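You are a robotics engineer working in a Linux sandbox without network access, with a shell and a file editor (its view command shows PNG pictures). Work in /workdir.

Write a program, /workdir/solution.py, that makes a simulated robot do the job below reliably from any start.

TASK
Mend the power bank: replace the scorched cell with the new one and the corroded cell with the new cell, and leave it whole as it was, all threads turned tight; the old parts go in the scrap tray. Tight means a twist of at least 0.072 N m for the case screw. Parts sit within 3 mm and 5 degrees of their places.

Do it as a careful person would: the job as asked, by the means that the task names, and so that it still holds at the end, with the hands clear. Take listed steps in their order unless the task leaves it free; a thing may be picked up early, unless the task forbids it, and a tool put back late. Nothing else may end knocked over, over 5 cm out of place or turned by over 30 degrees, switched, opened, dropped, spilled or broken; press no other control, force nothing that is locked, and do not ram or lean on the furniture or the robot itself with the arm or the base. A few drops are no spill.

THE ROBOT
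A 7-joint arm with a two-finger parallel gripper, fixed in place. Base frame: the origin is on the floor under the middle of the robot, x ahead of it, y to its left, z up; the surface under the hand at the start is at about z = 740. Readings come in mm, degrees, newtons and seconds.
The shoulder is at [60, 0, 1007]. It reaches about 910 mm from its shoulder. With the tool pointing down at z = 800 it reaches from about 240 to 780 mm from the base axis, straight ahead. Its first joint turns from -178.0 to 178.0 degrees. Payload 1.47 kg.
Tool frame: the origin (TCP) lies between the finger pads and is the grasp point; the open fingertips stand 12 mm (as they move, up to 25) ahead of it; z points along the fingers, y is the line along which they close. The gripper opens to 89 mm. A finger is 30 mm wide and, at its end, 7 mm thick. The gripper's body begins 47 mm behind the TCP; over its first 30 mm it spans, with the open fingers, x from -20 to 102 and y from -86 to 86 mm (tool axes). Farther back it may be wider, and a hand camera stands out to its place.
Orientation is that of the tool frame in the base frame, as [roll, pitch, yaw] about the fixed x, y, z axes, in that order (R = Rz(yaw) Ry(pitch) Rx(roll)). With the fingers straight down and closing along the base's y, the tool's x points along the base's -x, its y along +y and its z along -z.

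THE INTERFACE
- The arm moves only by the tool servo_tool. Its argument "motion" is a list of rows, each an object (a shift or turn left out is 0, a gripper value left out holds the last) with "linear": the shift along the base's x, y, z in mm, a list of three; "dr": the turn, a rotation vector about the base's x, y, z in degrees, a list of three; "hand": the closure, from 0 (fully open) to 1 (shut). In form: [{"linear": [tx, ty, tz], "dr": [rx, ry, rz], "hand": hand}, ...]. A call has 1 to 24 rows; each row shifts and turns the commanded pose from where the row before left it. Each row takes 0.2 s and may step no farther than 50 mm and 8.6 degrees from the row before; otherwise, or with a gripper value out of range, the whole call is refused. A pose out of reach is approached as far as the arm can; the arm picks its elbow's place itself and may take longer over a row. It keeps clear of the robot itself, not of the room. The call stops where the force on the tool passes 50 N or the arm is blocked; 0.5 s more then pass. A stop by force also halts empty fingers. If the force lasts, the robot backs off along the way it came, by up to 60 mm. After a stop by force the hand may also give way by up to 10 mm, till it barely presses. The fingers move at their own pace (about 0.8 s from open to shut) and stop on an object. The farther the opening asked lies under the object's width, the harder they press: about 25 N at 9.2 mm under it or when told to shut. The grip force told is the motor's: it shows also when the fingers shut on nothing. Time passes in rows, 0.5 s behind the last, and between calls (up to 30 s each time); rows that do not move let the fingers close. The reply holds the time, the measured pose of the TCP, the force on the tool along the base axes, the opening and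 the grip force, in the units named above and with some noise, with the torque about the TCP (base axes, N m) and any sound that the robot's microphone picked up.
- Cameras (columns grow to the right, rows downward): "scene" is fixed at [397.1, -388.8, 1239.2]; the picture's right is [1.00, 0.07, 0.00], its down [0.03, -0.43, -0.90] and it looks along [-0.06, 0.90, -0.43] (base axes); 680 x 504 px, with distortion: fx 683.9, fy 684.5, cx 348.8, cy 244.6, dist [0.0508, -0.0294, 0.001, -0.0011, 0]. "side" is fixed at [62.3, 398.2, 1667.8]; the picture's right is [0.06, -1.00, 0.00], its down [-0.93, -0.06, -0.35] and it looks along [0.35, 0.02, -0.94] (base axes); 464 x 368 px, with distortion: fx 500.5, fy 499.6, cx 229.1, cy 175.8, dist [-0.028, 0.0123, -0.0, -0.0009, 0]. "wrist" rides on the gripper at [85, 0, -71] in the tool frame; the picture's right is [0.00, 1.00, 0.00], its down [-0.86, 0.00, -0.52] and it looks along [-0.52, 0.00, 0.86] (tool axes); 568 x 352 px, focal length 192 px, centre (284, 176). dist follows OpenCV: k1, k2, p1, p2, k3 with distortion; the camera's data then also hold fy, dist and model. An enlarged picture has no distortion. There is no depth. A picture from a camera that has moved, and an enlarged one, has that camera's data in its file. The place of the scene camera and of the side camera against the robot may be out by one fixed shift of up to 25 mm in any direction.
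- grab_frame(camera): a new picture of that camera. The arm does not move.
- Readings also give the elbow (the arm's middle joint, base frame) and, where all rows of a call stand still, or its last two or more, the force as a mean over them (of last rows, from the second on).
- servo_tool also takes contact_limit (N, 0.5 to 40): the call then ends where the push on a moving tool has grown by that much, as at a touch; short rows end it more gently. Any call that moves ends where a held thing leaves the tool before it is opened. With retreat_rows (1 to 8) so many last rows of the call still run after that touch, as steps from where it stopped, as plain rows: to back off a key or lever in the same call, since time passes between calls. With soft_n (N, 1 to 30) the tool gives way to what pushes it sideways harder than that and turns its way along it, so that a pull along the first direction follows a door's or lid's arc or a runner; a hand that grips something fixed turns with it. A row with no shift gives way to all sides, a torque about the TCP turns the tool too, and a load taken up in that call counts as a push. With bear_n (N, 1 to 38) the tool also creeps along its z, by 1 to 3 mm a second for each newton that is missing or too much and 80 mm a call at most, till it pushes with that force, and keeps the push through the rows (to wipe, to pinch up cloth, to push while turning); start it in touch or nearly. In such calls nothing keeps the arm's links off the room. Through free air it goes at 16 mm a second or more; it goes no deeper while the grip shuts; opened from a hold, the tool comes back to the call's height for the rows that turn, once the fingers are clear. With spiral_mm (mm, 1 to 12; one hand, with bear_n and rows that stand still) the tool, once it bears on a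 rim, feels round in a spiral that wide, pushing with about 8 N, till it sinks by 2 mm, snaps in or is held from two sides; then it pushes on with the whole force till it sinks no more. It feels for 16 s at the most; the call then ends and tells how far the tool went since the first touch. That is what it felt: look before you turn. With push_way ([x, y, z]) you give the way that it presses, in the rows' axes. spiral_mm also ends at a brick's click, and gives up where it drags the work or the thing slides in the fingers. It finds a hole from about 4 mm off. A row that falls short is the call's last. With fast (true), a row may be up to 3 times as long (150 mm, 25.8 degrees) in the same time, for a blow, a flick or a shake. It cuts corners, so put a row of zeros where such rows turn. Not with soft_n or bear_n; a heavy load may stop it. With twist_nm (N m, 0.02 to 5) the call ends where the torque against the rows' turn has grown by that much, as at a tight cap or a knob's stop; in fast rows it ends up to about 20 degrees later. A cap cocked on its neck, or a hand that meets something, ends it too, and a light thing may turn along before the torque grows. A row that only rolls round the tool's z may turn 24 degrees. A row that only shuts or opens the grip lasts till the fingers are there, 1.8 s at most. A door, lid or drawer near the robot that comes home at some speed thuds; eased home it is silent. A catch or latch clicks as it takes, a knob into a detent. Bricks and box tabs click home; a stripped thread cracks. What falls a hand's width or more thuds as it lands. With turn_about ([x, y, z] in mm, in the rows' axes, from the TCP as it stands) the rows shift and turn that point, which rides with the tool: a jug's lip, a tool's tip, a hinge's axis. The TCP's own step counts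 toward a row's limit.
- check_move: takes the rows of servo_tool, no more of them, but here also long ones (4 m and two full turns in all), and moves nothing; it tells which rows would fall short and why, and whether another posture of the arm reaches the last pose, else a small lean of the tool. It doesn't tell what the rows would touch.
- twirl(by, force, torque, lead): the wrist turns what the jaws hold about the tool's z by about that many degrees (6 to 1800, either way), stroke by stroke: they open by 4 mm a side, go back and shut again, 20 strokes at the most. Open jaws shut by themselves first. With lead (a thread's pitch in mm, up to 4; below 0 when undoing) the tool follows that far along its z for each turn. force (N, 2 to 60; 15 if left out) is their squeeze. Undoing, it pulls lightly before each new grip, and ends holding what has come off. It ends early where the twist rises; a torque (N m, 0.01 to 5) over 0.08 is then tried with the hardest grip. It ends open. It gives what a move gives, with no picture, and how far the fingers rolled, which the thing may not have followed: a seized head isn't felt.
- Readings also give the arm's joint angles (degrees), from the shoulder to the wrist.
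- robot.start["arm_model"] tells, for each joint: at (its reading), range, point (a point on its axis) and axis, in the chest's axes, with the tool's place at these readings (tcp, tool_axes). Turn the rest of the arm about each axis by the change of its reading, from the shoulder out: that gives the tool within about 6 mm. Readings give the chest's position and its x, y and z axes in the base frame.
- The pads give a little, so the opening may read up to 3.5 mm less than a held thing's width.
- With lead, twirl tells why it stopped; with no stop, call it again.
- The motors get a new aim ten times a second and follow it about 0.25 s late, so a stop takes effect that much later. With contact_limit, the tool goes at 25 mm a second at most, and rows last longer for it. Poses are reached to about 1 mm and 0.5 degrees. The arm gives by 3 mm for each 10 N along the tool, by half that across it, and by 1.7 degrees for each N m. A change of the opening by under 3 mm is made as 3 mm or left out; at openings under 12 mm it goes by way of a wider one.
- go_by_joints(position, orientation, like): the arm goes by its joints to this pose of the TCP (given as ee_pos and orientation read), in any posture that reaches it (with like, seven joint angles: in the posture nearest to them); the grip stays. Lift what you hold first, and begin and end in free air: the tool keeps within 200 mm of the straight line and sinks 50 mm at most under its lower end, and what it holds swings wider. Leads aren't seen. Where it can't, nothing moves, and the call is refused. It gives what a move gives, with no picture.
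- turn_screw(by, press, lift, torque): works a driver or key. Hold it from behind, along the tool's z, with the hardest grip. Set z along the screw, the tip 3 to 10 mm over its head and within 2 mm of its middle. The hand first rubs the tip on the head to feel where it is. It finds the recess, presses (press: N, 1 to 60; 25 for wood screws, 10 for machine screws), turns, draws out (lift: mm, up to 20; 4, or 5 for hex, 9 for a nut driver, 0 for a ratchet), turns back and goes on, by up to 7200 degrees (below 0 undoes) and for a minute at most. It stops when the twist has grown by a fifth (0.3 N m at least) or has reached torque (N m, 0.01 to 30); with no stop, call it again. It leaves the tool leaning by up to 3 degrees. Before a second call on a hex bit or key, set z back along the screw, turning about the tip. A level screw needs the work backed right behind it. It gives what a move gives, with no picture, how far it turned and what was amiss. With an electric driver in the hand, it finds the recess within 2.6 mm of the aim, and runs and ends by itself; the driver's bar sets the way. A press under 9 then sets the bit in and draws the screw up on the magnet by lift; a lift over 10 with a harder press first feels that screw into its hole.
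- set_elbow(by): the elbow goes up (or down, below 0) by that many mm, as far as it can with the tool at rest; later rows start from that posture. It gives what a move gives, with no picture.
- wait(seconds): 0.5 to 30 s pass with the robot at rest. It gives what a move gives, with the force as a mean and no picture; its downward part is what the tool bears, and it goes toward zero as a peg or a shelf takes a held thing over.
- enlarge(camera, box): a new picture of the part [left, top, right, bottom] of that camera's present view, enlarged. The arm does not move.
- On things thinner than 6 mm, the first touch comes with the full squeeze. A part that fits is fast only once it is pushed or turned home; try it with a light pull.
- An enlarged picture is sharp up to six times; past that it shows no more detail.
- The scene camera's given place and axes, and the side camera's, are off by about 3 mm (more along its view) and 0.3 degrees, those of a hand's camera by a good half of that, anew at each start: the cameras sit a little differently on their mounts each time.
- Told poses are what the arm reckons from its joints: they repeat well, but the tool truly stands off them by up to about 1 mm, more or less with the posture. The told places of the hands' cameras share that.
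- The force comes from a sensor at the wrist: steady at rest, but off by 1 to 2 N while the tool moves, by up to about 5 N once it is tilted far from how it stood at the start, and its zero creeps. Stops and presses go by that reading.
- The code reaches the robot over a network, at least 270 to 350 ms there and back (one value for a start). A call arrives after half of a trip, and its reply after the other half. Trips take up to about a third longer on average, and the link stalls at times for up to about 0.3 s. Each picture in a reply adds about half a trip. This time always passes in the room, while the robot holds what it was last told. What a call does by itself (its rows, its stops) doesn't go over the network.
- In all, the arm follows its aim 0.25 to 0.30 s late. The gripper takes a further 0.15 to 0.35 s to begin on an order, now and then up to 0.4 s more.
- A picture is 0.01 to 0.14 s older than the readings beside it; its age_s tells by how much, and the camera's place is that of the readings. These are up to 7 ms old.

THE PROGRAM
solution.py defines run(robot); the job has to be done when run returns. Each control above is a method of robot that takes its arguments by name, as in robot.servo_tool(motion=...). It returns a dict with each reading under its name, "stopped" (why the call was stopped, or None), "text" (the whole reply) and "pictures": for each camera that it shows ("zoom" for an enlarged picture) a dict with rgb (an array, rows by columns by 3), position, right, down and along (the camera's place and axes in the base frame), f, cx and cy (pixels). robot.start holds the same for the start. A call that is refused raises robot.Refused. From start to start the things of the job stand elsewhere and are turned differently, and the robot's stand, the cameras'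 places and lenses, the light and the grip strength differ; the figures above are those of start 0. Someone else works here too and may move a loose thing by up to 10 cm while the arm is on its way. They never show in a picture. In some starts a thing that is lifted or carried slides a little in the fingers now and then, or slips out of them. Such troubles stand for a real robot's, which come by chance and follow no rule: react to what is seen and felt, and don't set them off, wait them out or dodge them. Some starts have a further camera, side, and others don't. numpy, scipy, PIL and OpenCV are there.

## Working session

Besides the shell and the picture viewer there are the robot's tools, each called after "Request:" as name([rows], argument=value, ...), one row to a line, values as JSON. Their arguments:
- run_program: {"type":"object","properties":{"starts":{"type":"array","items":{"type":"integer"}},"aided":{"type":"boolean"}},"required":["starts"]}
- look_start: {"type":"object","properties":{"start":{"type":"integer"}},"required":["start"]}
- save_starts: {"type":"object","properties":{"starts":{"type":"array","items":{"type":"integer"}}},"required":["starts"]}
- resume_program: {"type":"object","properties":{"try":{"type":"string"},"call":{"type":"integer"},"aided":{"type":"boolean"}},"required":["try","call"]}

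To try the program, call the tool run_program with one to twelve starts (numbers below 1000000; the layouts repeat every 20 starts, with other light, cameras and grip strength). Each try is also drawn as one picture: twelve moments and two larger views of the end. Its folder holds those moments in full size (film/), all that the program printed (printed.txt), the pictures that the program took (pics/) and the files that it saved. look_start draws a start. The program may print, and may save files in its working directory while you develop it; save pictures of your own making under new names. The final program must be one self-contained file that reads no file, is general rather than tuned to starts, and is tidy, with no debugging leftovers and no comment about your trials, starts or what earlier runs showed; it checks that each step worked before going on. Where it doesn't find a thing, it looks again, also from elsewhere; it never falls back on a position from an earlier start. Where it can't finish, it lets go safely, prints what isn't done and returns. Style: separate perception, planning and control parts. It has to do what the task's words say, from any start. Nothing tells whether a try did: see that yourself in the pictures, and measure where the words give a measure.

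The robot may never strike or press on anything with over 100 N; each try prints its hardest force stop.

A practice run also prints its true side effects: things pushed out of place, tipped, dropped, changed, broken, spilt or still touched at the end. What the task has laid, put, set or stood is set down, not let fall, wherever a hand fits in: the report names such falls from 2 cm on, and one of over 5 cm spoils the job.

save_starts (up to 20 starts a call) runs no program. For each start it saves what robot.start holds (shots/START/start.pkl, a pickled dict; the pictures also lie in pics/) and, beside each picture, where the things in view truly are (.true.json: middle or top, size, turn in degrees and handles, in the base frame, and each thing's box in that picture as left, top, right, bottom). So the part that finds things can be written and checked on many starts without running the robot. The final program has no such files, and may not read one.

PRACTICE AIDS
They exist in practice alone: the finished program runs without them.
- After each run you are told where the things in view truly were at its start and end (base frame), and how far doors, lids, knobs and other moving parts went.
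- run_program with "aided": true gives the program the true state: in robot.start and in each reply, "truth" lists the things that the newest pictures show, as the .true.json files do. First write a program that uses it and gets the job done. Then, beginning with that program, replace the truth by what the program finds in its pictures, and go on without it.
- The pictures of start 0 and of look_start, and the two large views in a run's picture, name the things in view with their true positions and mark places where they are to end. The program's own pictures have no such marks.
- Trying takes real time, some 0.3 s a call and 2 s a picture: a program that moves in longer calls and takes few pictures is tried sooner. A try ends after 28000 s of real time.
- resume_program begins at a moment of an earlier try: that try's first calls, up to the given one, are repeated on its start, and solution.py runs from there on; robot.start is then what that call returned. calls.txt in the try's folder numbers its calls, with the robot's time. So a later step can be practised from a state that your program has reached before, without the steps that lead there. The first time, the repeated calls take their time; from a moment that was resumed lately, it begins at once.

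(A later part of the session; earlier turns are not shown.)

```bash
cd /workdir && wc -l src/*.py && cat src/a_geometry.py
```

```text
  216 src/a_geometry.py
  316 src/b_vision.py
  380 src/c_finders.py
  254 src/d_planning.py
  169 src/e_control.py
  515 src/f_skills.py
   82 src/g_job.py
 1932 total
"""Mends the power bank: opens it, changes the two bad cells, closes it and tightens its screws.

The file has five parts: geometry, perception, planning, control and the job itself.
Lengths are in mm, angles in degrees, forces in N and torques in N m.
"""
from contextlib import suppress
from functools import cache
from itertools import product

import cv2
import numpy as np
from scipy.ndimage import gaussian_filter1d, map_coordinates, maximum_filter1d
from scipy.spatial.transform import Rotation


class Trouble(Exception):
    """A step that cannot be finished."""


class Setback(Exception):
    """A step that went wrong and can be tried again."""


class Stuck(Trouble):
    """A part that does not come away by a light pull."""


# ======================================================================================================================
# Geometry
# ======================================================================================================================

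UP = np.array([0.0, 0.0, 1.0])


def turn(vector):
    """Rotation matrix of a rotation vector."""
    return Rotation.from_rotvec(np.array(vector, float), degrees=True).as_matrix()


def turn_of(matrix):
    return Rotation.from_matrix(matrix).as_rotvec(degrees=True)


def length(v):
    return float(np.linalg.norm(v))


def unit(v):
    v = np.asarray(v, float)
    return v / np.maximum(np.linalg.norm(v, axis=-1, keepdims=True), 1e-9)


def wrap(angle, period=360.0):
    return (angle + period / 2) % period - period / 2


def bearing(v):
    return float(np.degrees(np.arctan2(v[1], v[0])))


class Pose:
    """A rigid frame: origin p and axes R (columns). Calling it maps points out of the frame."""

    def __init__(self, p=(0, 0, 0), R=None):
        self.p = np.array(p, float)
        self.R = np.eye(3) if R is None else np.array(R, float)

    @staticmethod
    def level(p, yaw):
        return Pose(p, turn([0, 0, yaw]))

    @staticmethod
    def down(p, yaw):
        """The tool with its fingers straight down and its camera towards yaw."""
        return Pose(p, turn([0, 0, yaw]) @ turn([180, 0, 0]))

    @staticmethod
    def pointing(p, way):
        """The frame with x along this way and y level."""
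        return Pose.level(p, bearing(way)).nudged((0, 0, 0), (0, -np.degrees(np.arcsin(unit(way)[2])), 0))

    @staticmethod
    def rod(p, way):
        """The frame with z along this way and y level."""
        return Pose.pointing(p, way).nudged((0, 0, 0), (0, 90, 0))

    def __call__(self, points):
        return np.asarray(points, float) @ self.R.T + self.p

    def __mul__(self, other):
        return Pose(self(other.p), self.R @ other.R)

    def inv(self):
        return Pose(-self.R.T @ self.p, self.R.T)

    def shifted(self, d):
        """Moved along the outer frame's axes."""
        return Pose(self.p + d, self.R)

    def raised(self, dz):
        return self.shifted(dz * UP)

    def at_height(self, z):
        return self.raised(z - self.p[2])

    def nudged(self, shift, spin=(0, 0, 0)):
        """Moved and turned in its own axes."""
        return self * Pose(shift, turn(spin))

    def along(self, yaw):
        """Turned by half a turn round its own z, if that brings it nearer to this yaw."""
        return self if abs(wrap(self.yaw - yaw)) <= 90 else self.nudged((0, 0, 0), (0, 0, 180))

    def swung(self, spin, about):
        """Turned in the outer frame's axes round a point."""
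        R = turn(spin)
        return Pose(about + R @ (self.p - about), R @ self.R)

    @property
    def yaw(self):
        return bearing(self.R[:, 0])

    @property
    def tilt(self):
        """How far z is from the vertical, up or down."""
        return float(np.degrees(np.arccos(min(1.0, abs(self.R[2, 2])))))

    def near(self, other, distance, angle):
        return length(self.p - other.p) <= distance and length(turn_of(self.R @ other.R.T)) <= angle

    def stands(self, within=5.0):
        return self.R[2, 2] > 0 and self.tilt < within


class Box:
    """A block between two corners in a frame."""

    def __init__(self, pose, low, high):
        self.pose, self.low, self.high = pose, np.array(low, float), np.array(high, float)

    @staticmethod
    def upright(pose, half, top, foot=0.0):
        return Box(pose, (-half[0], -half[1], foot), (half[0], half[1], top))

    def skin(self, step=1e3):
        """Points on its faces, no more than step apart: by default its corners."""
        axes = [np.linspace(a, b, int((b - a) / step) + 2) for a, b in zip(self.low, self.high)]
        points = np.stack(np.meshgrid(*axes), -1).reshape(-1, 3)
        return self.pose(points[((points == self.low) | (points == self.high)).any(1)])

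    def hides(self, eye, points):
        into = self.pose.inv()
        start = into(eye)
        way = into(points) - start
        way[np.abs(way) < 1e-9] = 1e-9
        a, b = (self.low - start) / way, (self.high - start) / way
        enter, leave = np.minimum(a, b).max(-1), np.maximum(a, b).min(-1)
        return (enter < leave) & (leave > 0) & (enter < 1 - 0.7 / np.linalg.norm(way, axis=-1))


# The robot.
SHOULDER = np.array([60.0, 0.0, 1007.0])
TABLE = 740.0
WIDEST = 88.9
WRIST_BEHIND, WRIST_ASIDE, STRETCH = 247.0, 76.0, 632.0
CAMERA = Pose((85, 0, -71), np.array([(0, 1, 0), (-0.856, 0, -0.517), (-0.517, 0, 0.856)]).T)

# The power bank, in a frame on the table under its middle: x along it, y away from the robot.
FIXTURE_HALF, FIXTURE_TOP, LUG = (87.5, 33.7), 26.2, (21.0, 12.0, 5.0)
DECK, COVER_TOP = 40.0, 96.0
CASE_HALF = (69.5, 16.0)
POST_HALF, POST_TOP = (7.5, 12.0), 76.0
STANDOFF_TOP, STANDOFF_RADIUS = 92.0, 4.0
SCREWS = (-59.4, 59.4)
SOCKETS = (-42.4, -21.2, 0.0, 21.2, 42.4)
SOCKET_FLOOR = 10.0

# The loose parts, each in a frame at the middle of its underside.
COVER_HALF, COVER_HEIGHT = (69.45, 15.75), 56.0
PORT, PORT_HALF = 30.0, (6.5, 2.6)
BOARD_HALF, BOARD_THICKNESS, BOARD_HEIGHT, BOARD_HOLE = (66.0, 12.0), 1.6, 15.0, 5.3
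COIL_WIDTH = 14.0
CELL_RADIUS, CELL_HEM, CELL_SHOULDER, CELL_LENGTH = 8.0, 1.8, 63.1, 65.0
HEAD_WIDTH, HEAD_HEIGHT, RECESS, PITCH, THREAD = 9.0, 4.0, 2.3, 0.8, 4.85
DRIVER_LENGTH, SHANK_LENGTH, SHANK_RADIUS, HANDLE_WIDTH = 96.0, 43.0, 2.9, 33.0
COLLAR, COLLAR_RADIUS, CAP = 54.0, 13.3, 87.0

# The holder and the tray, each in a frame on the table under its middle.
HOLDER_HALF, HOLDER_TOP, HOLDER_FLOOR = (60.0, 50.0), 30.0, 4.0
CELL_HOLES, DRIVER_HOLE = ((-30, -28), (30, -28)), (0, 28)
TRAY_HALF, TRAY_TOP, TRAY_FLOOR = (65.0, 50.0), 30.0, 2.0


def finger_tip(gap):
    """How far the fingertips stand ahead of the TCP at this opening."""
    return float(np.interp(gap, (0, 9, 24, 40, 55, 70, WIDEST), (24.3, 25.2, 25.2, 24.2, 22.4, 19.0, 12.0)))


def gripper_boxes(tool, gap):
    """Boxes round the fingers, their linkage and the gripper's body."""
    g, tip = gap / 2, finger_tip(gap)
    boxes = [Box(tool, (-30, -53, -85), (30, 53, -46)), Box(tool, (-58, -55, -250), (36, 55, -85))]
    for s in (-1, 1):
        for thickness, back, front in ((7.5, 24, 0), (14, 48, 16), (21, 60, 44), (37, 72, 56), (53, 120, 66)):
            ys = s * g, s * (g + thickness)
            boxes.append(Box(tool, (-16.5, min(ys), tip - back), (16.5, max(ys), tip - front)))
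    return boxes


@cache
def hand_points(gap):
    """Points all over the hand, its camera and the wrist, in the tool's frame."""
    boxes = gripper_boxes(Pose(), gap) + [Box(Pose(), (36, -17, -145), (110, 17, -62))]
    return np.vstack([box.skin(6) for box in boxes] + [Box.upright(Pose(), (70, 70), -190, -310).skin(30)])
```

```bash
cd /workdir && cat src/b_vision.py
```

```text
# ======================================================================================================================
# Perception: pictures, outlines and the two ways of matching them
# ======================================================================================================================

CUES = {
    'light': (1 / 3, 1 / 3, 1 / 3),
    'dark': (-1 / 3, -1 / 3, -1 / 3),
    'blue': (-1.0, 0.0, 1.0),
    'green': (-0.6, 1.0, -0.4),
    'yellow': (0.6, 0.4, -1.0),
    'red': (1.0, -0.6, -0.4),
    'any': (0.0, 0.0, 0.0),
}


def ramp(value, low, high):
    return np.clip((value - low) / (high - low), 0, 1)


def evidence(rgb, colour):
    """From 0 to 1: how surely white-balanced pixels have this colour."""
    r, g, b = np.moveaxis(rgb, -1, 0)

    def over(one, other):
        return (one - other) / (one + other + 0.03)

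    return {
        'blue': lambda: ramp(over(b, r), 0.15, 0.28),
        'navy': lambda: ramp(over(b, g), 0.1, 0.2) * ramp((r - g) / (np.abs(b - r) + 0.01), -0.27, -0.17),
        'brown': lambda: ramp(over(r, b), 0.1, 0.22),
        'red': lambda: ramp(over(r, g), 0.27, 0.37),
        'dull': lambda: ramp(over(g, 0.85 * b + 0.15 * r), 0.015, 0.04) * ramp(-(r + g + b) / 3, -0.85, -0.65),
        'green': lambda: ramp(over(g, r), 0.03, 0.09) * ramp(over(g, b), 0.02, 0.06),
        'teal': lambda: ramp(over(g, r), 0.07, 0.13) * ramp(over(g, b), -0.09, -0.03),
        'yellow': lambda: ramp(over(g, b), 0.2, 0.32) * ramp(over(g, r), -0.2, -0.14),
        'black': lambda: ramp(-(r + g + b) / 3, -0.6, -0.35),
        'dark': lambda: ramp(-(r + g + b) / 3, -0.9, -0.3) * ramp(-np.abs(over(b, r)), -0.25, -0.15),
    }[colour]()


class Outline:
    """Points on edges, each with its tangent, its outward way and the colour step across it."""

    def __init__(self, points, tangents, outward, cue):
        self.points = np.asarray(points, float).reshape(-1, 3)
        self.tangents, self.outward, self.cue = (
            np.broadcast_to(np.asarray(a, float), self.points.shape)
            for a in (tangents, outward, CUES[cue] if isinstance(cue, str) else cue))

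    def parts(self):
        return self.points, self.tangents, self.outward, self.cue

    def __add__(self, other):
        return Outline(*(np.vstack(pair) for pair in zip(self.parts(), other.parts())))

    def __getitem__(self, keep):
        return Outline(*(a[keep] for a in self.parts()))

    def facing(self, eye, towards=True):
        return self[((self.outward * (eye - self.points)).sum(1) > 0) == towards]


def joined(outlines):
    return Outline(*(np.vstack(parts) for parts in zip(*(outline.parts() for outline in outlines))))


def segment(a, b, outward, cue, step=2.0):
    a, b = np.array(a, float), np.array(b, float)
    n = max(2, int(length(b - a) / step))
    return Outline(a + np.outer((np.arange(n) + 0.5) / n, b - a), unit(b - a), outward, cue)


def rectangle(centre, half, cue, trim=1.0, step=2.0):
    (x, y, z), (a, b) = centre, half
    return joined(segment((x - a + trim, y + s * b, z), (x + a - trim, y + s * b, z), (0, s, 0), cue, step)
                  + segment((x + s * a, y - b + trim, z), (x + s * a, y + b - trim, z), (s, 0, 0), cue, step)
                  for s in (-1, 1))


def circle(centre, radius, cue, n=24):
    a = np.arange(n) * 2 * np.pi / n
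    outward = np.stack([np.cos(a), np.sin(a), 0 * a], 1)
    return Outline(centre + radius * outward, np.cross(UP, outward), outward, cue)


def rings(radius, heights, n=4):
    return np.vstack([circle((0, 0, z), radius, 'any', n).points for z in heights])


def flanks(foot, height, radius, eye, cue, step=2.0):
    """The two sides of an upright cylinder as seen from eye."""
    foot = np.array(foot, float)
    sight = (eye - foot) * [1, 1, 0]
    angle = np.degrees(np.arccos(min(1.0, radius / max(length(sight), 1e-6))))
    ways = [turn([0, 0, s * angle]) @ unit(sight) for s in (-1, 1)]
    return joined(segment(foot + radius * w, foot + radius * w + height * UP, w, cue, step) for w in ways)


def told_camera(picture):
    axes = np.array([picture['right'], picture['down'], picture['along']]).T
    return Pose(picture['position'], Rotation.from_matrix(axes).as_matrix())


class View:
    """A picture, white-balanced so that the bare table is 1, with its camera and the boxes that block its sight."""

    def __init__(self, picture, camera, white=None, boxes=(), tool=None):
        self.camera, self.boxes, self.tool = camera, list(boxes), tool
        self.f = picture['f']
        self.centre = np.array([picture['cx'], picture['cy']]) - 0.5
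        self.k = picture.get('dist', (0, 0))[:2]
        self.raw = np.asarray(picture['rgb'], np.float32)
        if white is None:
            brightness = self.raw.sum(-1)
            white = np.median(self.raw[brightness >= np.percentile(brightness, 65)], axis=0)
        self.rgb = self.raw / np.maximum(white, 1)
        self.size = np.array(self.raw.shape[1::-1])

    def project(self, points, camera=None):
        local = (camera or self.camera).inv()(points)
        flat = local[..., :2] / np.maximum(local[..., 2:], 1e-3)
        r2 = np.minimum((flat ** 2).sum(-1, keepdims=True), 1.0)
        return self.centre + self.f * flat * (1 + self.k[0] * r2 + self.k[1] * r2 ** 2)

    def shows(self, points, boxes=()):
        pixels = self.project(points)
        seen = np.all((pixels > 2) & (pixels < self.size - 3), axis=-1)
        for box in self.boxes + list(boxes):
            seen[seen] = ~box.hides(self.camera.p, points[seen])
        return seen

    def colours(self, pixels, image=None):
        image = self.rgb if image is None else image
        where = [pixels[..., 1], pixels[..., 0]]
        return np.stack([map_coordinates(image[..., c], where, order=1, mode='nearest') for c in range(3)], -1)

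    def from_above(self, centre, radius, step):
        """The level plane through centre as a map: its points, their colours and which of them are in sight."""
        axis = np.arange(-radius, radius + step / 2, step)
        points = np.stack(np.meshgrid(axis, axis, [0.0]), -1)[:, :, 0] + centre
        spread = 0.4 * step * self.f / length(centre - self.camera.p)
        smooth = cv2.GaussianBlur(self.rgb, (0, 0), max(0.5, spread))
        return points, self.colours(self.project(points), smooth), self.shows(points)

    def blobs(self, colour, near, step):
        """The evidence for a colour, with print and gloss filled in and without areas too wide for a loose part."""
        scale = self.f / length(near - self.camera.p)
        small, wide = (np.ones((2 * int(size * scale / 2) + 1,) * 2) for size in (6, 55))
        image = cv2.morphologyEx(evidence(self.rgb, colour).astype(np.float32), cv2.MORPH_CLOSE, small)
        return cv2.GaussianBlur(cv2.morphologyEx(image, cv2.MORPH_TOPHAT, wide), (0, 0), max(0.5, 0.3 * step * scale))

    def normals(self, pose, outline):
        """Pixels of the outline's points and its outward normals there."""
        pixels = self.project(pose(outline.points))
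        along = unit(self.project(pose(outline.points + 0.1 * outline.tangents)) - pixels)
        normal = np.stack([-along[:, 1], along[:, 0]], 1)
        outward = self.project(pose(outline.points + 0.1 * outline.outward)) - pixels
        return pixels, normal * np.where((normal * outward).sum(1) < 0, -1, 1)[:, None]

    def edges(self, pose, outline, reach):
        """The best colour step within reach of each outline point: its pixel, normal, weight and pixels per mm."""
        pixels, normal = self.normals(pose, outline)
        scale = self.f / np.linalg.norm(pose(outline.points) - self.camera.p, axis=1)
        span = np.maximum(reach * scale, 1.5)
        steps = np.arange(-2 * np.ceil(span.max()) - 6, 2 * np.ceil(span.max()) + 7) / 2
        line = pixels[:, None] + steps[None, :, None] * normal[:, None]
        side = np.stack([-normal[:, 1], normal[:, 0]], 1)[:, None]
        profile = sum(self.colours(line + k * side) for k in (-1, 0, 1)) / 3
        slope = -2 * gaussian_filter1d(profile, 1.8, axis=1, order=1, mode='nearest')
        strength = np.where(outline.cue.any(1)[:, None], (slope * outline.cue[:, None]).sum(-1),
                            np.sqrt((slope ** 2).mean(-1)))
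        peak = (strength >= np.roll(strength, 1, 1)) & (strength >= np.roll(strength, -1, 1))
        near = np.clip(1 - 0.6 * (steps / span[:, None]) ** 2, 0, 1) * (np.abs(steps) <= span[:, None])
        merit = np.sqrt(np.maximum(strength, 0)) * near * peak
        best = np.clip(merit.argmax(1), 1, len(steps) - 2)
        before, top, after = (strength[np.arange(len(best)), best + k] for k in (-1, 0, 1))
        offset = steps[best] + 0.25 * np.clip((before - after) / np.minimum(before - 2 * top + after, -1e-9), -1, 1)
        weight = ramp(top, 0.006, 0.026) * (merit.max(1) > 0)
        return pixels + offset[:, None] * normal, normal, weight, scale


def fit(place, sigma, reaches):
    """Fits outlines to the edges in pictures by the parameters x, each of them held to 0 by its sigma.

    place(x) lists (view, camera, pose, outline, boxes that hide it). Returns x and the share of edge points met.
    """
    sigma = np.array(sigma, float)
    x = np.zeros(len(sigma))
    share = 0.0
    for reach in reaches:
        found = {}
        for k, (view, camera, pose, outline, boxes) in enumerate(place(x)):
            view.camera = camera
            outline = outline[view.shows(pose(outline.points), boxes)]
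            if len(outline.points):
                found[k] = (outline.points, *view.edges(pose, outline, reach))
        if sum(len(f[0]) for f in found.values()) < 8:
            return x, 0.0

        def misses(x):
            placed = place(x)
            return np.concatenate([
                ((placed[k][0].project(placed[k][2](points), placed[k][1]) - pixels) * normal).sum(1) / scale
                for k, (points, pixels, normal, _, scale) in found.items()])

        weight = np.concatenate([f[3] for f in found.values()])
        miss = misses(x)
        slope = np.stack([(misses(x + 0.01 * e) - miss) / 0.01 for e in np.eye(len(x))], 1)
        for _ in range(4):
            w = np.sqrt(weight / (1 + (miss / (0.3 * reach)) ** 2)) / 0.4
            x = x - np.linalg.lstsq(np.vstack([slope * w[:, None], np.diag(1 / sigma)]),
                                    np.concatenate([miss * w, x / sigma]), rcond=None)[0]
            miss = misses(x)
        share = float(np.mean((np.abs(miss) < reach) & (weight > 0.2)))
    return x, share


def fit_pose(views, guess, model, sigma, reaches=(3.0, 1.5, 0.8, 0.6), pivot=None, boxes=()):
    """Refines a thing's pose. model(eye) gives its outline; sigma holds three shifts and three turns of the pivot."""
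    outlines = [model(guess.inv()(view.camera.p)) for view in views]
    pivot = pivot or guess
    rest = pivot.inv() * guess

    def pose(x):
        return pivot.nudged(x[:3], x[3:]) * rest

    x, share = fit(lambda x: [(v, v.camera, pose(x), o, boxes) for v, o in zip(views, outlines)], sigma, reaches)
    return pose(x), share


def search(view, centre, radius, colour, pattern, size, step=2.0, yaws=range(0, 180, 3), count=1):
    """The best places, within radius of centre and at its height, for a pattern of one colour: (score, pose) each.

    pattern(x, y) is above 0 where the colour belongs and below 0 where it must not be; size is its radius.
    """
    points, rgb, seen = view.from_above(np.asarray(centre, float), radius + size, step)
    found = (evidence(rgb, colour) * seen).astype(np.float32)
    axis = np.arange(-np.ceil(size / step), np.ceil(size / step) + 1) * step
    x, y = np.meshgrid(axis, axis)
    scores = []
    for yaw in np.radians(yaws):
        signs = pattern(x * np.cos(yaw) + y * np.sin(yaw), y * np.cos(yaw) - x * np.sin(yaw))
        kernel = (signs > 0) / np.sum(signs > 0) - (signs < 0) / np.sum(signs < 0)
        scores.append(cv2.filter2D(found, -1, kernel.astype(np.float32), borderType=cv2.BORDER_CONSTANT))
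    best = np.where(np.linalg.norm(points - centre, axis=-1) <= radius, np.max(scores, 0), -1)
    places = []
    for _ in range(count):
        i, j = np.unravel_index(best.argmax(), best.shape)
        places.append((float(best[i, j]), Pose.level(points[i, j], yaws[int(np.argmax([s[i, j] for s in scores]))])))
        best[np.linalg.norm(points - points[i, j], axis=-1) < size] = -1
    return places


def slab(half, rim, hollow=(0, 0)):
    """The pattern of a rectangle with a bare rim round it, and its radius."""
    def pattern(x, y):
        beyond = np.maximum(np.abs(x) - half[0], np.abs(y) - half[1])
        inside = (beyond <= 0) & ((np.abs(x) >= hollow[0]) | (np.abs(y) >= hollow[1]))
        return 1.0 * inside - ((beyond > 0) & (beyond <= rim))
    return pattern, length(np.add(half, rim))


class Cloud:
    """For each point in the space over the table, from -1 to 1: how well the pictures agree that it has a colour.

    A picture has no say on what the boxes hide in it, and none for the colour where one of the alike lies behind.
    """

    def __init__(self, views, centre, radius, step, colour, boxes, alike):
        self.low, self.step = np.array([centre[0] - radius, centre[1] - radius, TABLE - 6]), step
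        shape = (np.array([2 * radius, 2 * radius, 125]) / step).astype(int)
        self.points = self.low + step * np.indices(shape).reshape(3, -1).T
        found = [map_coordinates(view.blobs(colour, centre, step), view.project(self.points).T[::-1], order=1)
                 for view in views]
        likely = np.sum(found, 0) > 0.8
        points, votes = self.points[likely], np.where(likely, 0.0, -1.0)
        for view, share in zip(views, found):
            vote, eye = (2 * share[likely] - 1) * view.shows(points, boxes), view.camera.p
            for box in alike:
                vote[vote > 0] *= ~box.hides(eye, 3 * points[vote > 0] - 2 * eye)
            votes[likely] += vote / len(views)
        self.votes = votes.reshape(shape)

    def at(self, points):
        return map_coordinates(self.votes, np.moveaxis((points - self.low) / self.step, -1, 0), order=1, cval=-1)

    def match(self, marks, blanks, corners):
        """Poses over the table that put the marks on the colour and the blanks off it: (score, pose), best first."""
        def merit(p, R):
            on, off, ends = (p[:, None] + (a - middle) @ R.transpose(0, 2, 1) for a in (marks, blanks, corners))
            sunk = np.maximum(TABLE - 3 - ends[..., 2].min(1), 0)
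            return self.at(on).mean(1) - np.maximum(self.at(off), 0).mean(1) - 0.02 * sunk

        def jitter(size):
            return random.normal(0, size, (len(p), 3)) * random.random((len(p), 1))

        random, middle, n = np.random.default_rng(0), marks.mean(0), 4000
        weight = np.maximum(self.votes.ravel(), 1e-4) ** 2
        p = self.points[random.choice(len(weight), n, p=weight / weight.sum())]
        R = turn(random.uniform(-180, 180, (n, 1)) * UP) @ turn(jitter(70))
        p = p - np.einsum('nij,nj->ni', R, random.choice(marks, n) - middle)
        score = merit(p, R)
        for size in 0.97 ** np.arange(90):
            keep = np.argsort(-score)[:max(250, int(0.9 * len(score)))]
            p, R, score = p[keep], R[keep], score[keep]
            shifted, swung = p + jitter(8 * size), turn(jitter(20 * size)) @ R
            new = merit(shifted, swung)
            better = new > score
            p[better], R[better], score[better] = shifted[better], swung[better], new[better]
        found = []
        for k in np.argsort(-score):
            if all(length(p[k] - pose(middle)) > 30 for _, pose in found):
                found.append((float(score[k]), Pose(p[k] - R[k] @ middle, R[k])))
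        return found
```

```bash
cd /workdir && cat src/c_finders.py
```

```text
# ======================================================================================================================
# Perception: the bench
# ======================================================================================================================

LEVEL = 0.02  # sigma of what a thing's support does not let change


def fixture_candidates(views):
    """Places that look like the blue fixture in far pictures, the likeliest first."""
    places = [place for view in views for place in search(
        view, (*SHOULDER[:2], TABLE + 18), 800, 'blue', *slab(FIXTURE_HALF, 40), 6.0, range(0, 180, 15), 2)]
    backed = [(sum(s for s, other in places if length(other.p - pose.p) < 70) + score, pose) for score, pose in places]
    chosen = []
    for score, pose in sorted(backed, key=lambda place: -place[0]):
        if score > 0.2 and all(length(other.p - pose.p) > 100 for other in chosen):
            chosen.append(pose)
    return chosen


def fixture_outline(eye):
    return rectangle((0, 0, FIXTURE_TOP), FIXTURE_HALF, 'blue', 2, 3).facing(eye, False)


def closed_bank(frame):
    return [Box.upright(frame, np.add(COVER_HALF, 1.5), COVER_TOP + 1, FIXTURE_TOP - 5)]


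def find_fixture(view, near):
    """The bank's frame from a picture taken above it, with y away from the robot, or None."""
    (score, pose), = search(view, (*near[:2], TABLE + FIXTURE_TOP), 200, 'blue', *slab(FIXTURE_HALF, 12, (78, 22)))
    if score < 0.4:
        return None
    frame = pose.at_height(TABLE).along(bearing(pose.p - SHOULDER) - 90)
    frame, share = fit_pose([view], frame, fixture_outline, (9, 9, LEVEL, LEVEL, LEVEL, 5), (8, 5, 4),
                            boxes=closed_bank(frame))
    return Pose.level(frame.p, frame.yaw) if share > 0.5 else None


def table_white(view, frame):
    """The colour of the bare table round the fixture."""
    points = frame(rectangle((0, 0, 0), np.add(FIXTURE_HALF, 45), 'any', step=4).points)
    return np.median(view.colours(view.project(points[view.shows(points)]), view.raw), axis=0)


def bare_table(view, frame, radius=380, step=5.0):
    """Points on the table round the frame, and for each the distance to the nearest place that is not bare."""
    points, rgb, seen = view.from_above(frame.p, radius, step)
    light = rgb.mean(-1)
    bare = seen & (light > 0.62) & (np.ptp(rgb, axis=-1) < 0.13 * light)
    return points, step * cv2.distanceTransform(np.pad(bare, 1).astype('uint8'), cv2.DIST_L2, 5)[1:-1, 1:-1]


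def calibrate(views, cameras, frame, height_sigma):
    """Fits the hand camera's mount, the fixture and the case together, to pictures from several sides.

    Returns the mount's error, the fixture's frame, the case's frame and the share of edges met.
    """
    outlines = [fixture_outline(frame.inv()(camera.p)) for camera in cameras]
    top = Cover.outline(None)

    def frames(x):
        fixture = frame.nudged(x[6:9], (0, 0, x[9]))
        return fixture, fixture.nudged((x[10], x[11], 0), (0, 0, x[12]))

    def place(x):
        fixture, case = frames(x)
        placed = []
        for view, camera, outline in zip(views, cameras, outlines):
            camera = camera.nudged(x[:3], x[3:6])
            placed += [(view, camera, fixture, outline, closed_bank(case)), (view, camera, case.raised(DECK), top, ())]
        return placed

    x, share = fit(place, (2, 2, 2, 0.6, 0.3, 0.3, 4, 4, height_sigma, 1, 1, 1, 0.5), (6, 4, 2, 1, 0.6))
    return (x[:6], *frames(x), share)


def standoff_outline(eye):
    return joined(circle((x, 0, STANDOFF_TOP), STANDOFF_RADIUS, 'yellow').facing(eye, False)
                  + circle((x, 0, STANDOFF_TOP), 2.3, 'dark', 16)
                  + flanks((x, 0, POST_TOP + 3), 12, STANDOFF_RADIUS, eye, 'yellow', 1.5) for x in SCREWS)


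def find_case(view, near):
    """The open case's frame by its two brass standoffs, or None."""
    case, share = fit_pose([view], near, standoff_outline, (1, 1, LEVEL, LEVEL, LEVEL, 0.5), (2.5, 1.5, 1, 0.6))
    return Pose.level(case.p, case.yaw) if share > 0.4 else None


def spot_holder(view, frame):
    """Roughly where the block with the new cells is, by the yellow cap of the screwdriver in it, or None."""
    (score, pose), = search(view, frame((0, 0, DRIVER_LENGTH - 7)), 380, 'yellow', *slab((14, 14), 16), 4.0, [0])
    return Pose(pose.p, frame.R).at_height(frame.p[2]) if score > 0.4 else None


def find_holder(view, near):
    """The block's frame from a picture taken above it, turned as nearly as can be like near, or None."""
    def outline(eye):
        return rectangle((0, 0, HOLDER_TOP), HOLDER_HALF, 'dark', 2, 3).facing(eye, False)

    (_, pose), = search(view, near((0, 0, HOLDER_TOP)), 55, 'dark', *slab(HOLDER_HALF, 6, (54, 44)))
    pose, share = fit_pose([view], pose.at_height(near.p[2]), outline, (5, 5, LEVEL, LEVEL, LEVEL, 3), (6, 4, 2, 1))
    return Pose.level(pose.p, pose.yaw).along(near.yaw) if share > 0.7 else None


def find_tray(view, near, radius):
    """The red tray's frame, turned as nearly as can be like near, or None."""
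    def outline(eye):
        return rectangle((0, 0, TRAY_TOP), TRAY_HALF, 'red', 12, 3).facing(eye, False)

    (score, pose), = search(view, near((0, 0, 0.8 * TRAY_TOP)), radius, 'red', *slab(TRAY_HALF, 15), 3.0)
    if score < 0.3:
        return None
    pose, _ = fit_pose([view], pose.at_height(near.p[2]), outline, (8, 8, LEVEL, LEVEL, LEVEL, 6), (10, 7, 4, 2))
    return Pose.level(pose.p, pose.yaw).along(near.yaw)


def find_cap(view, near, yaw):
    """The middle of the screwdriver's cap from above, turned so that y crosses its flats, near to this yaw."""
    points, rgb, seen = view.from_above(near, 32, 0.25)
    count, labels, stats, _ = cv2.connectedComponentsWithStats(((evidence(rgb, 'yellow') > 0.5) & seen).astype('uint8'))
    if count < 2 or not 700 < stats[1:, cv2.CC_STAT_AREA].max() * 0.25 ** 2 < 1400:
        return None
    cap = points[labels == 1 + stats[1:, cv2.CC_STAT_AREA].argmax()]
    across = min(yaw + np.arange(-45, 45), key=lambda a: np.ptp(cap @ turn([0, 0, a])[:, 1]))
    local = cap @ turn([0, 0, across])
    return Pose.level(turn([0, 0, across]) @ (local.min(0) + local.max(0)) / 2, across)


def find_tip(view, reach):
    """The held screwdriver's tip in the tool's frame, seen against something light; reach is its z there."""
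    axis = np.arange(-16, 16, 0.1)
    points = np.stack(np.meshgrid(axis, axis, [reach]), -1)[:, :, 0]
    light = view.colours(view.project(view.tool(points))).mean(-1)
    dark = (light < 0.55 * np.percentile(light, 80)) & view.shows(view.tool(points.reshape(-1, 3))).reshape(light.shape)
    count, labels, stats, _ = cv2.connectedComponentsWithStats(dark.astype('uint8'))
    blades = [k for k in range(1, count) if stats[k, cv2.CC_STAT_AREA] > 800 and 45 < stats[k, cv2.CC_STAT_HEIGHT] < 95]
    if not blades:
        return None
    blade = min((points[labels == k] for k in blades), key=lambda blade: abs(blade[:, 1].mean()))
    end = blade[:, 0].max()
    return np.array([end - 0.8, blade[blade[:, 0] > end - 5, 1].mean(), reach])


# ======================================================================================================================
# Perception: the loose parts
# ======================================================================================================================

CELL_COLOURS = {'good': 'navy', 'scorched': 'brown', 'corroded': 'teal'}


class Part:
    """A loose part: its shape, its looks and where it is thought to be.

    Its colour shows at its marks and not at its blanks. rested is where it was last picked up.
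    """

    half = height = colour = marks = blanks = None

    def __init__(self, name, pose):
        self.name, self.pose, self.rested, self.lost = name, pose, pose, False

    def boxes(self, pose):
        return [Box.upright(pose, self.half, self.height)]

    def skin(self, pose, step=1e3):
        return np.vstack([box.skin(step) for box in self.boxes(pose)])

    @property
    def middle(self):
        return self.pose((0, 0, self.height / 2))

    def patches(self, eye):
        return self.marks

    def shown(self, view, pose, boxes, colour):
        """From 0 to 1: how much of a colour a picture shows on it at this pose."""
        points = pose(self.patches(pose.inv()(view.camera.p)))
        points = points[view.shows(points, boxes)]
        return float(evidence(view.colours(view.project(points)), colour).mean()) if len(points) else 0.0

    def looks_right(self, view, pose, boxes):
        return self.shown(view, pose, boxes, self.colour) > 0.25

    def attitudes(self, pose):
        """Poses that its colour alone does not tell from this one."""
        middle = self.marks.mean(0)
        return [Pose.pointing(pose(middle), pose.R[:, 0]).nudged((0, 0, 0), (roll, 0, 0)).nudged(-middle)
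                for roll in (0, 12, -12, 25, -25, 40, -40, 60, -60, 90, -90)]


class Cover(Part):
    half, height, colour = COVER_HALF, COVER_HEIGHT, 'black'
    marks = np.array([(s * PORT + x, 0, COVER_HEIGHT) for s in (-1, 1) for x in (-3, 0, 3)])
    blanks = np.array([(x, y, COVER_HEIGHT) for x in range(-45, 46, 15) for y in (-9, 0, 9) if y or abs(x) != PORT])

    def boxes(self, pose):
        heads = [Box.upright(pose.nudged((x, 0, 0)), (HEAD_WIDTH / 2,) * 2, COVER_HEIGHT + HEAD_HEIGHT + THREAD)
                 for x in SCREWS]
        return super().boxes(pose) + heads

    @staticmethod
    def outline(eye):
        ports = joined(rectangle((s * PORT, 0, COVER_HEIGHT), PORT_HALF, 'dark', 0.8, 1) for s in (-1, 1))
        return ports + rectangle((0, 0, COVER_HEIGHT), COVER_HALF, 'any', 5, 3)


class Board(Part):
    half, height, colour = BOARD_HALF, BOARD_HEIGHT, 'green'
    marks = np.array(list(product(range(-63, 64, 6), (-9.5, 9.5), [BOARD_THICKNESS])))
    blanks = rectangle((0, 0, BOARD_THICKNESS), np.add(BOARD_HALF, 7), 'any', step=12).points

    @staticmethod
    def outline(eye):
        edge = rectangle((0, 0, BOARD_THICKNESS), BOARD_HALF, 'green', 1.5, 3)
        near = ((edge.outward * (eye - edge.points)).sum(1) > 0)[:, None]
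        holes = joined(circle((x, 0, BOARD_THICKNESS), BOARD_HOLE, np.negative(CUES['green']), 16) for x in SCREWS)
        return Outline(edge.points - near * BOARD_THICKNESS * UP, *edge.parts()[1:]) + holes.facing(eye)


class Rod(Part):
    """A part that is round about its z."""

    def attitudes(self, pose):
        middle = self.marks.mean(0)
        return [Pose.rod(pose(middle), way * pose.R[:, 2]).nudged(-middle) for way in (1, -1)]


class Cell(Rod):
    """A cell, with z towards its plus end. The old ones are dull, and take on the colour of what is round them."""

    half, height = (CELL_RADIUS, CELL_RADIUS), CELL_LENGTH
    marks = rings(4.5, np.linspace(6, CELL_LENGTH - 6, 10))
    blanks = np.vstack([rings(14, (12, 32, 52), 6), rings(3, (-6, CELL_LENGTH + 6))])

    def __init__(self, name, pose):
        super().__init__(name, pose)
        self.colour = 'navy'

    def looks_right(self, view, pose, boxes):
        return self.colour == 'dull' or super().looks_right(view, pose, boxes)

    @staticmethod
    def outline(eye):
        outline = flanks((0, 0, 2), CELL_SHOULDER - 4, CELL_RADIUS, eye, 'any', 1.5)
        for z, way in ((CELL_SHOULDER, 1), (CELL_HEM, -1)):
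            rim = circle((0, 0, z), CELL_RADIUS, 'any', 40)
            outline += rim if way * (eye[2] - z) > 0 else rim.facing(eye)
        return outline

    def patches(self, eye, heights=range(4, 62, 2), step=15):
        ways = [turn([0, 0, angle]) @ unit(eye * [1, 1, 0]) for angle in range(-60, 61, step)]
        return np.array([CELL_RADIUS * way + z * UP for z in heights for way in ways])

    def polarity(self, view, pose, boxes):
        """Above 0 if the print lies as it should: the plus sign and the text's start, not their mirror images."""
        heights = np.concatenate([np.arange(56.5, 60.5, 0.5), np.arange(10.5, 14.5, 0.5)])
        contrast, seen = [], True
        for zs in (heights, CELL_HEM + CELL_SHOULDER - heights):
            points = pose(self.patches(pose.inv()(view.camera.p), zs, 3))
            red = view.colours(view.project(points))[:, 0].reshape(len(zs), -1)
            contrast.append(np.maximum(red - gaussian_filter1d(red, 8, axis=1), 0))
            seen = seen & view.shows(points, boxes).reshape(red.shape)
        return float(np.mean((contrast[0] - contrast[1]) * seen))


class Driver(Rod):
    """The screwdriver, in a frame at its tip with z up its shank and y across two flats of its handle."""

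    half, height, colour = (SHANK_RADIUS, SHANK_RADIUS), DRIVER_LENGTH, 'yellow'
    marks = rings(7, (COLLAR - 8, COLLAR - 4, CAP + 2, CAP + 5))
    blanks = np.vstack([rings(25, (COLLAR - 6, CAP + 3), 6), rings(4, (SHANK_LENGTH - 12, 70, DRIVER_LENGTH + 10))])

    def boxes(self, pose):
        return [Box.upright(pose, self.half, SHANK_LENGTH),
                Box.upright(pose, (HANDLE_WIDTH / 2,) * 2, DRIVER_LENGTH, SHANK_LENGTH)]

    @staticmethod
    def outline(eye):
        return (flanks((0, 0, 5), SHANK_LENGTH - 8, SHANK_RADIUS, eye, 'any', 1.5)
                + flanks((0, 0, CAP - 19), 19, HANDLE_WIDTH / 2, eye, 'any', 1.5)
                + circle((0, 0, COLLAR), COLLAR_RADIUS, 'any', 40).facing(eye)
                + circle((0, 0, CAP), HANDLE_WIDTH / 2, 'any', 40).facing(eye))

    def looks_right(self, view, pose, boxes):
        return True


class Bench:
    """What is known of the things on the table."""

    def __init__(self, fixture):
        self.fixture = self.case = fixture
        self.holder = self.tray = self.table = None
        self.parts = []

    def add(self, part):
        self.parts.append(part)
        return part

    def socket(self, x):
        return self.case.nudged((x, 0, SOCKET_FLOOR))

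    def boxes(self, without=None):
        boxes = [Box.upright(self.fixture, FIXTURE_HALF, FIXTURE_TOP), Box.upright(self.case, CASE_HALF, DECK),
                 Box.upright(self.holder, HOLDER_HALF, HOLDER_TOP), Box.upright(self.tray, TRAY_HALF, TRAY_FLOOR)]
        for frame, (a, _) in ((self.fixture, FIXTURE_HALF), (self.holder, HOLDER_HALF)):
            boxes.append(Box.upright(frame, (a + LUG[0], LUG[1]), LUG[2]))
        for s, x in zip((-1, 1), SCREWS):
            post, (a, b) = self.case.nudged((x, 0, 0)), TRAY_HALF
            boxes += [Box.upright(post, POST_HALF, POST_TOP), Box.upright(post, (STANDOFF_RADIUS,) * 2, STANDOFF_TOP),
                      Box.upright(self.tray.nudged((s * (a - 2), 0, 0)), (2, b), TRAY_TOP),
                      Box.upright(self.tray.nudged((0, s * (b - 2), 0)), (a, 2), TRAY_TOP)]
        return boxes + [box for part in self.parts if part is not without for box in part.boxes(part.pose)]

    def backdrop(self):
        """Steps that cover the leaflet, which leans back behind the fixture and beside the tray."""
        tray = self.fixture.inv()(self.tray.p)
        left = tray[0] + 150 if tray[1] > 40 else -450
        return [Box(self.fixture, (left, 110 + 22 * k, 0), (450, 400, 53 * (k + 1))) for k in range(5)]

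    def in_tray(self, part):
        x, y, z = self.tray.inv()(part.middle)
        return abs(x) < TRAY_HALF[0] - 5 and abs(y) < TRAY_HALF[1] - 5 and z < TRAY_FLOOR + part.height / 2 + 3


def cell_kinds(view, bench):
    """What stands in each socket, seen from the side: 'good', 'scorched', 'corroded' or None."""
    deck, kinds = [Box.upright(bench.case, CASE_HALF, DECK + 4)], []
    for x in SOCKETS:
        shares = {kind: Cell(kind, None).shown(view, bench.socket(x), deck, CELL_COLOURS[kind]) for kind in CELL_COLOURS}
        kind = max(shares, key=shares.get)
        kinds.append(kind if shares[kind] > 0.25 else None)
    return kinds


def find_resting(views, part, near, boxes):
    """The pose of a part that rests about at near, or None."""
    spin = LEVEL if isinstance(part, Cell) and near.tilt < 45 else 3
    pose, share = fit_pose(views, near, part.outline, (4, 4, LEVEL, LEVEL, LEVEL, spin), (4, 2.5, 1.5, 0.8),
                           Pose(near((0, 0, part.height / 2))), boxes)
    return pose if share > 0.82 and any(part.looks_right(view, pose, boxes) for view in views) else None


def spot_part(views, part, near, bench, radius, step):
    """Where a part seems to be by its colour, in pictures from several sides: (score, pose), the likeliest first."""
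    alike = [box for other in bench.parts if other is not part and part.colour in (other.colour, 'dull')
             for box in other.boxes(other.pose)]
    cloud = Cloud(views, near, radius, step, part.colour, bench.boxes(part) + bench.backdrop(), alike)
    return cloud.match(part.marks, part.blanks, part.skin(Pose()))


def find_fallen(views, part, near, bench):
    """The pose of a part that lies in any way near a point, from close pictures of several sides, or None."""
    boxes, middle = bench.boxes(part), part.marks.mean(0)
    score, rough = spot_part(views, part, near, bench, 90, 2.0)[0]
    sigma = (3, 3, 3, 5, 5, LEVEL if isinstance(part, Rod) else 5)
    fits = [fit_pose(views, guess, part.outline, sigma, (4, 2.5, 1.5, 1, 0.8), guess.nudged(middle), boxes)
            for guess in part.attitudes(rough)]
    pose, share = max(fits, key=lambda fit: fit[1])
    if score < 0.4 or share < 0.65:
        return None
    if isinstance(part, Cell) and sum(part.polarity(view, pose, boxes) for view in views) < 0:
        pose = pose.nudged((0, 0, CELL_HEM + CELL_SHOULDER), (180, 0, 0))
    if pose.stands() and abs(pose.p[2] - bench.fixture.p[2]) < 3:
        flat = Pose.level(pose.p, bench.fixture.yaw if isinstance(part, Rod) else pose.yaw)
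        return find_resting(views, part, flat.at_height(bench.fixture.p[2]), boxes) or pose
    return pose


def find_held(view, part, held, boxes):
    """A held part's pose in the tool's frame, or None. From held it may have slid down and swung between the pads."""
    pads, fits = view.tool.nudged((0, 0, 12)), []
    for drop, swing in product((0, 5, 10, 15, 20), (0, 7, -7, 15, -15)):
        guess = (view.tool * held).swung(swing * pads.R[:, 1], pads.p).raised(-drop)
        pose, share = fit_pose([view], guess, part.outline, (1.5, 0.2, 3, 0.2, 2, 0.2), (4, 2, 1, 0.6), pads, boxes)
        if share > 0.75 and part.looks_right(view, pose, boxes):
            fits.append((share - 0.001 * drop - 0.002 * abs(swing), view.tool.inv() * pose))
    return max(fits, key=lambda fit: fit[0])[1] if fits else None
```

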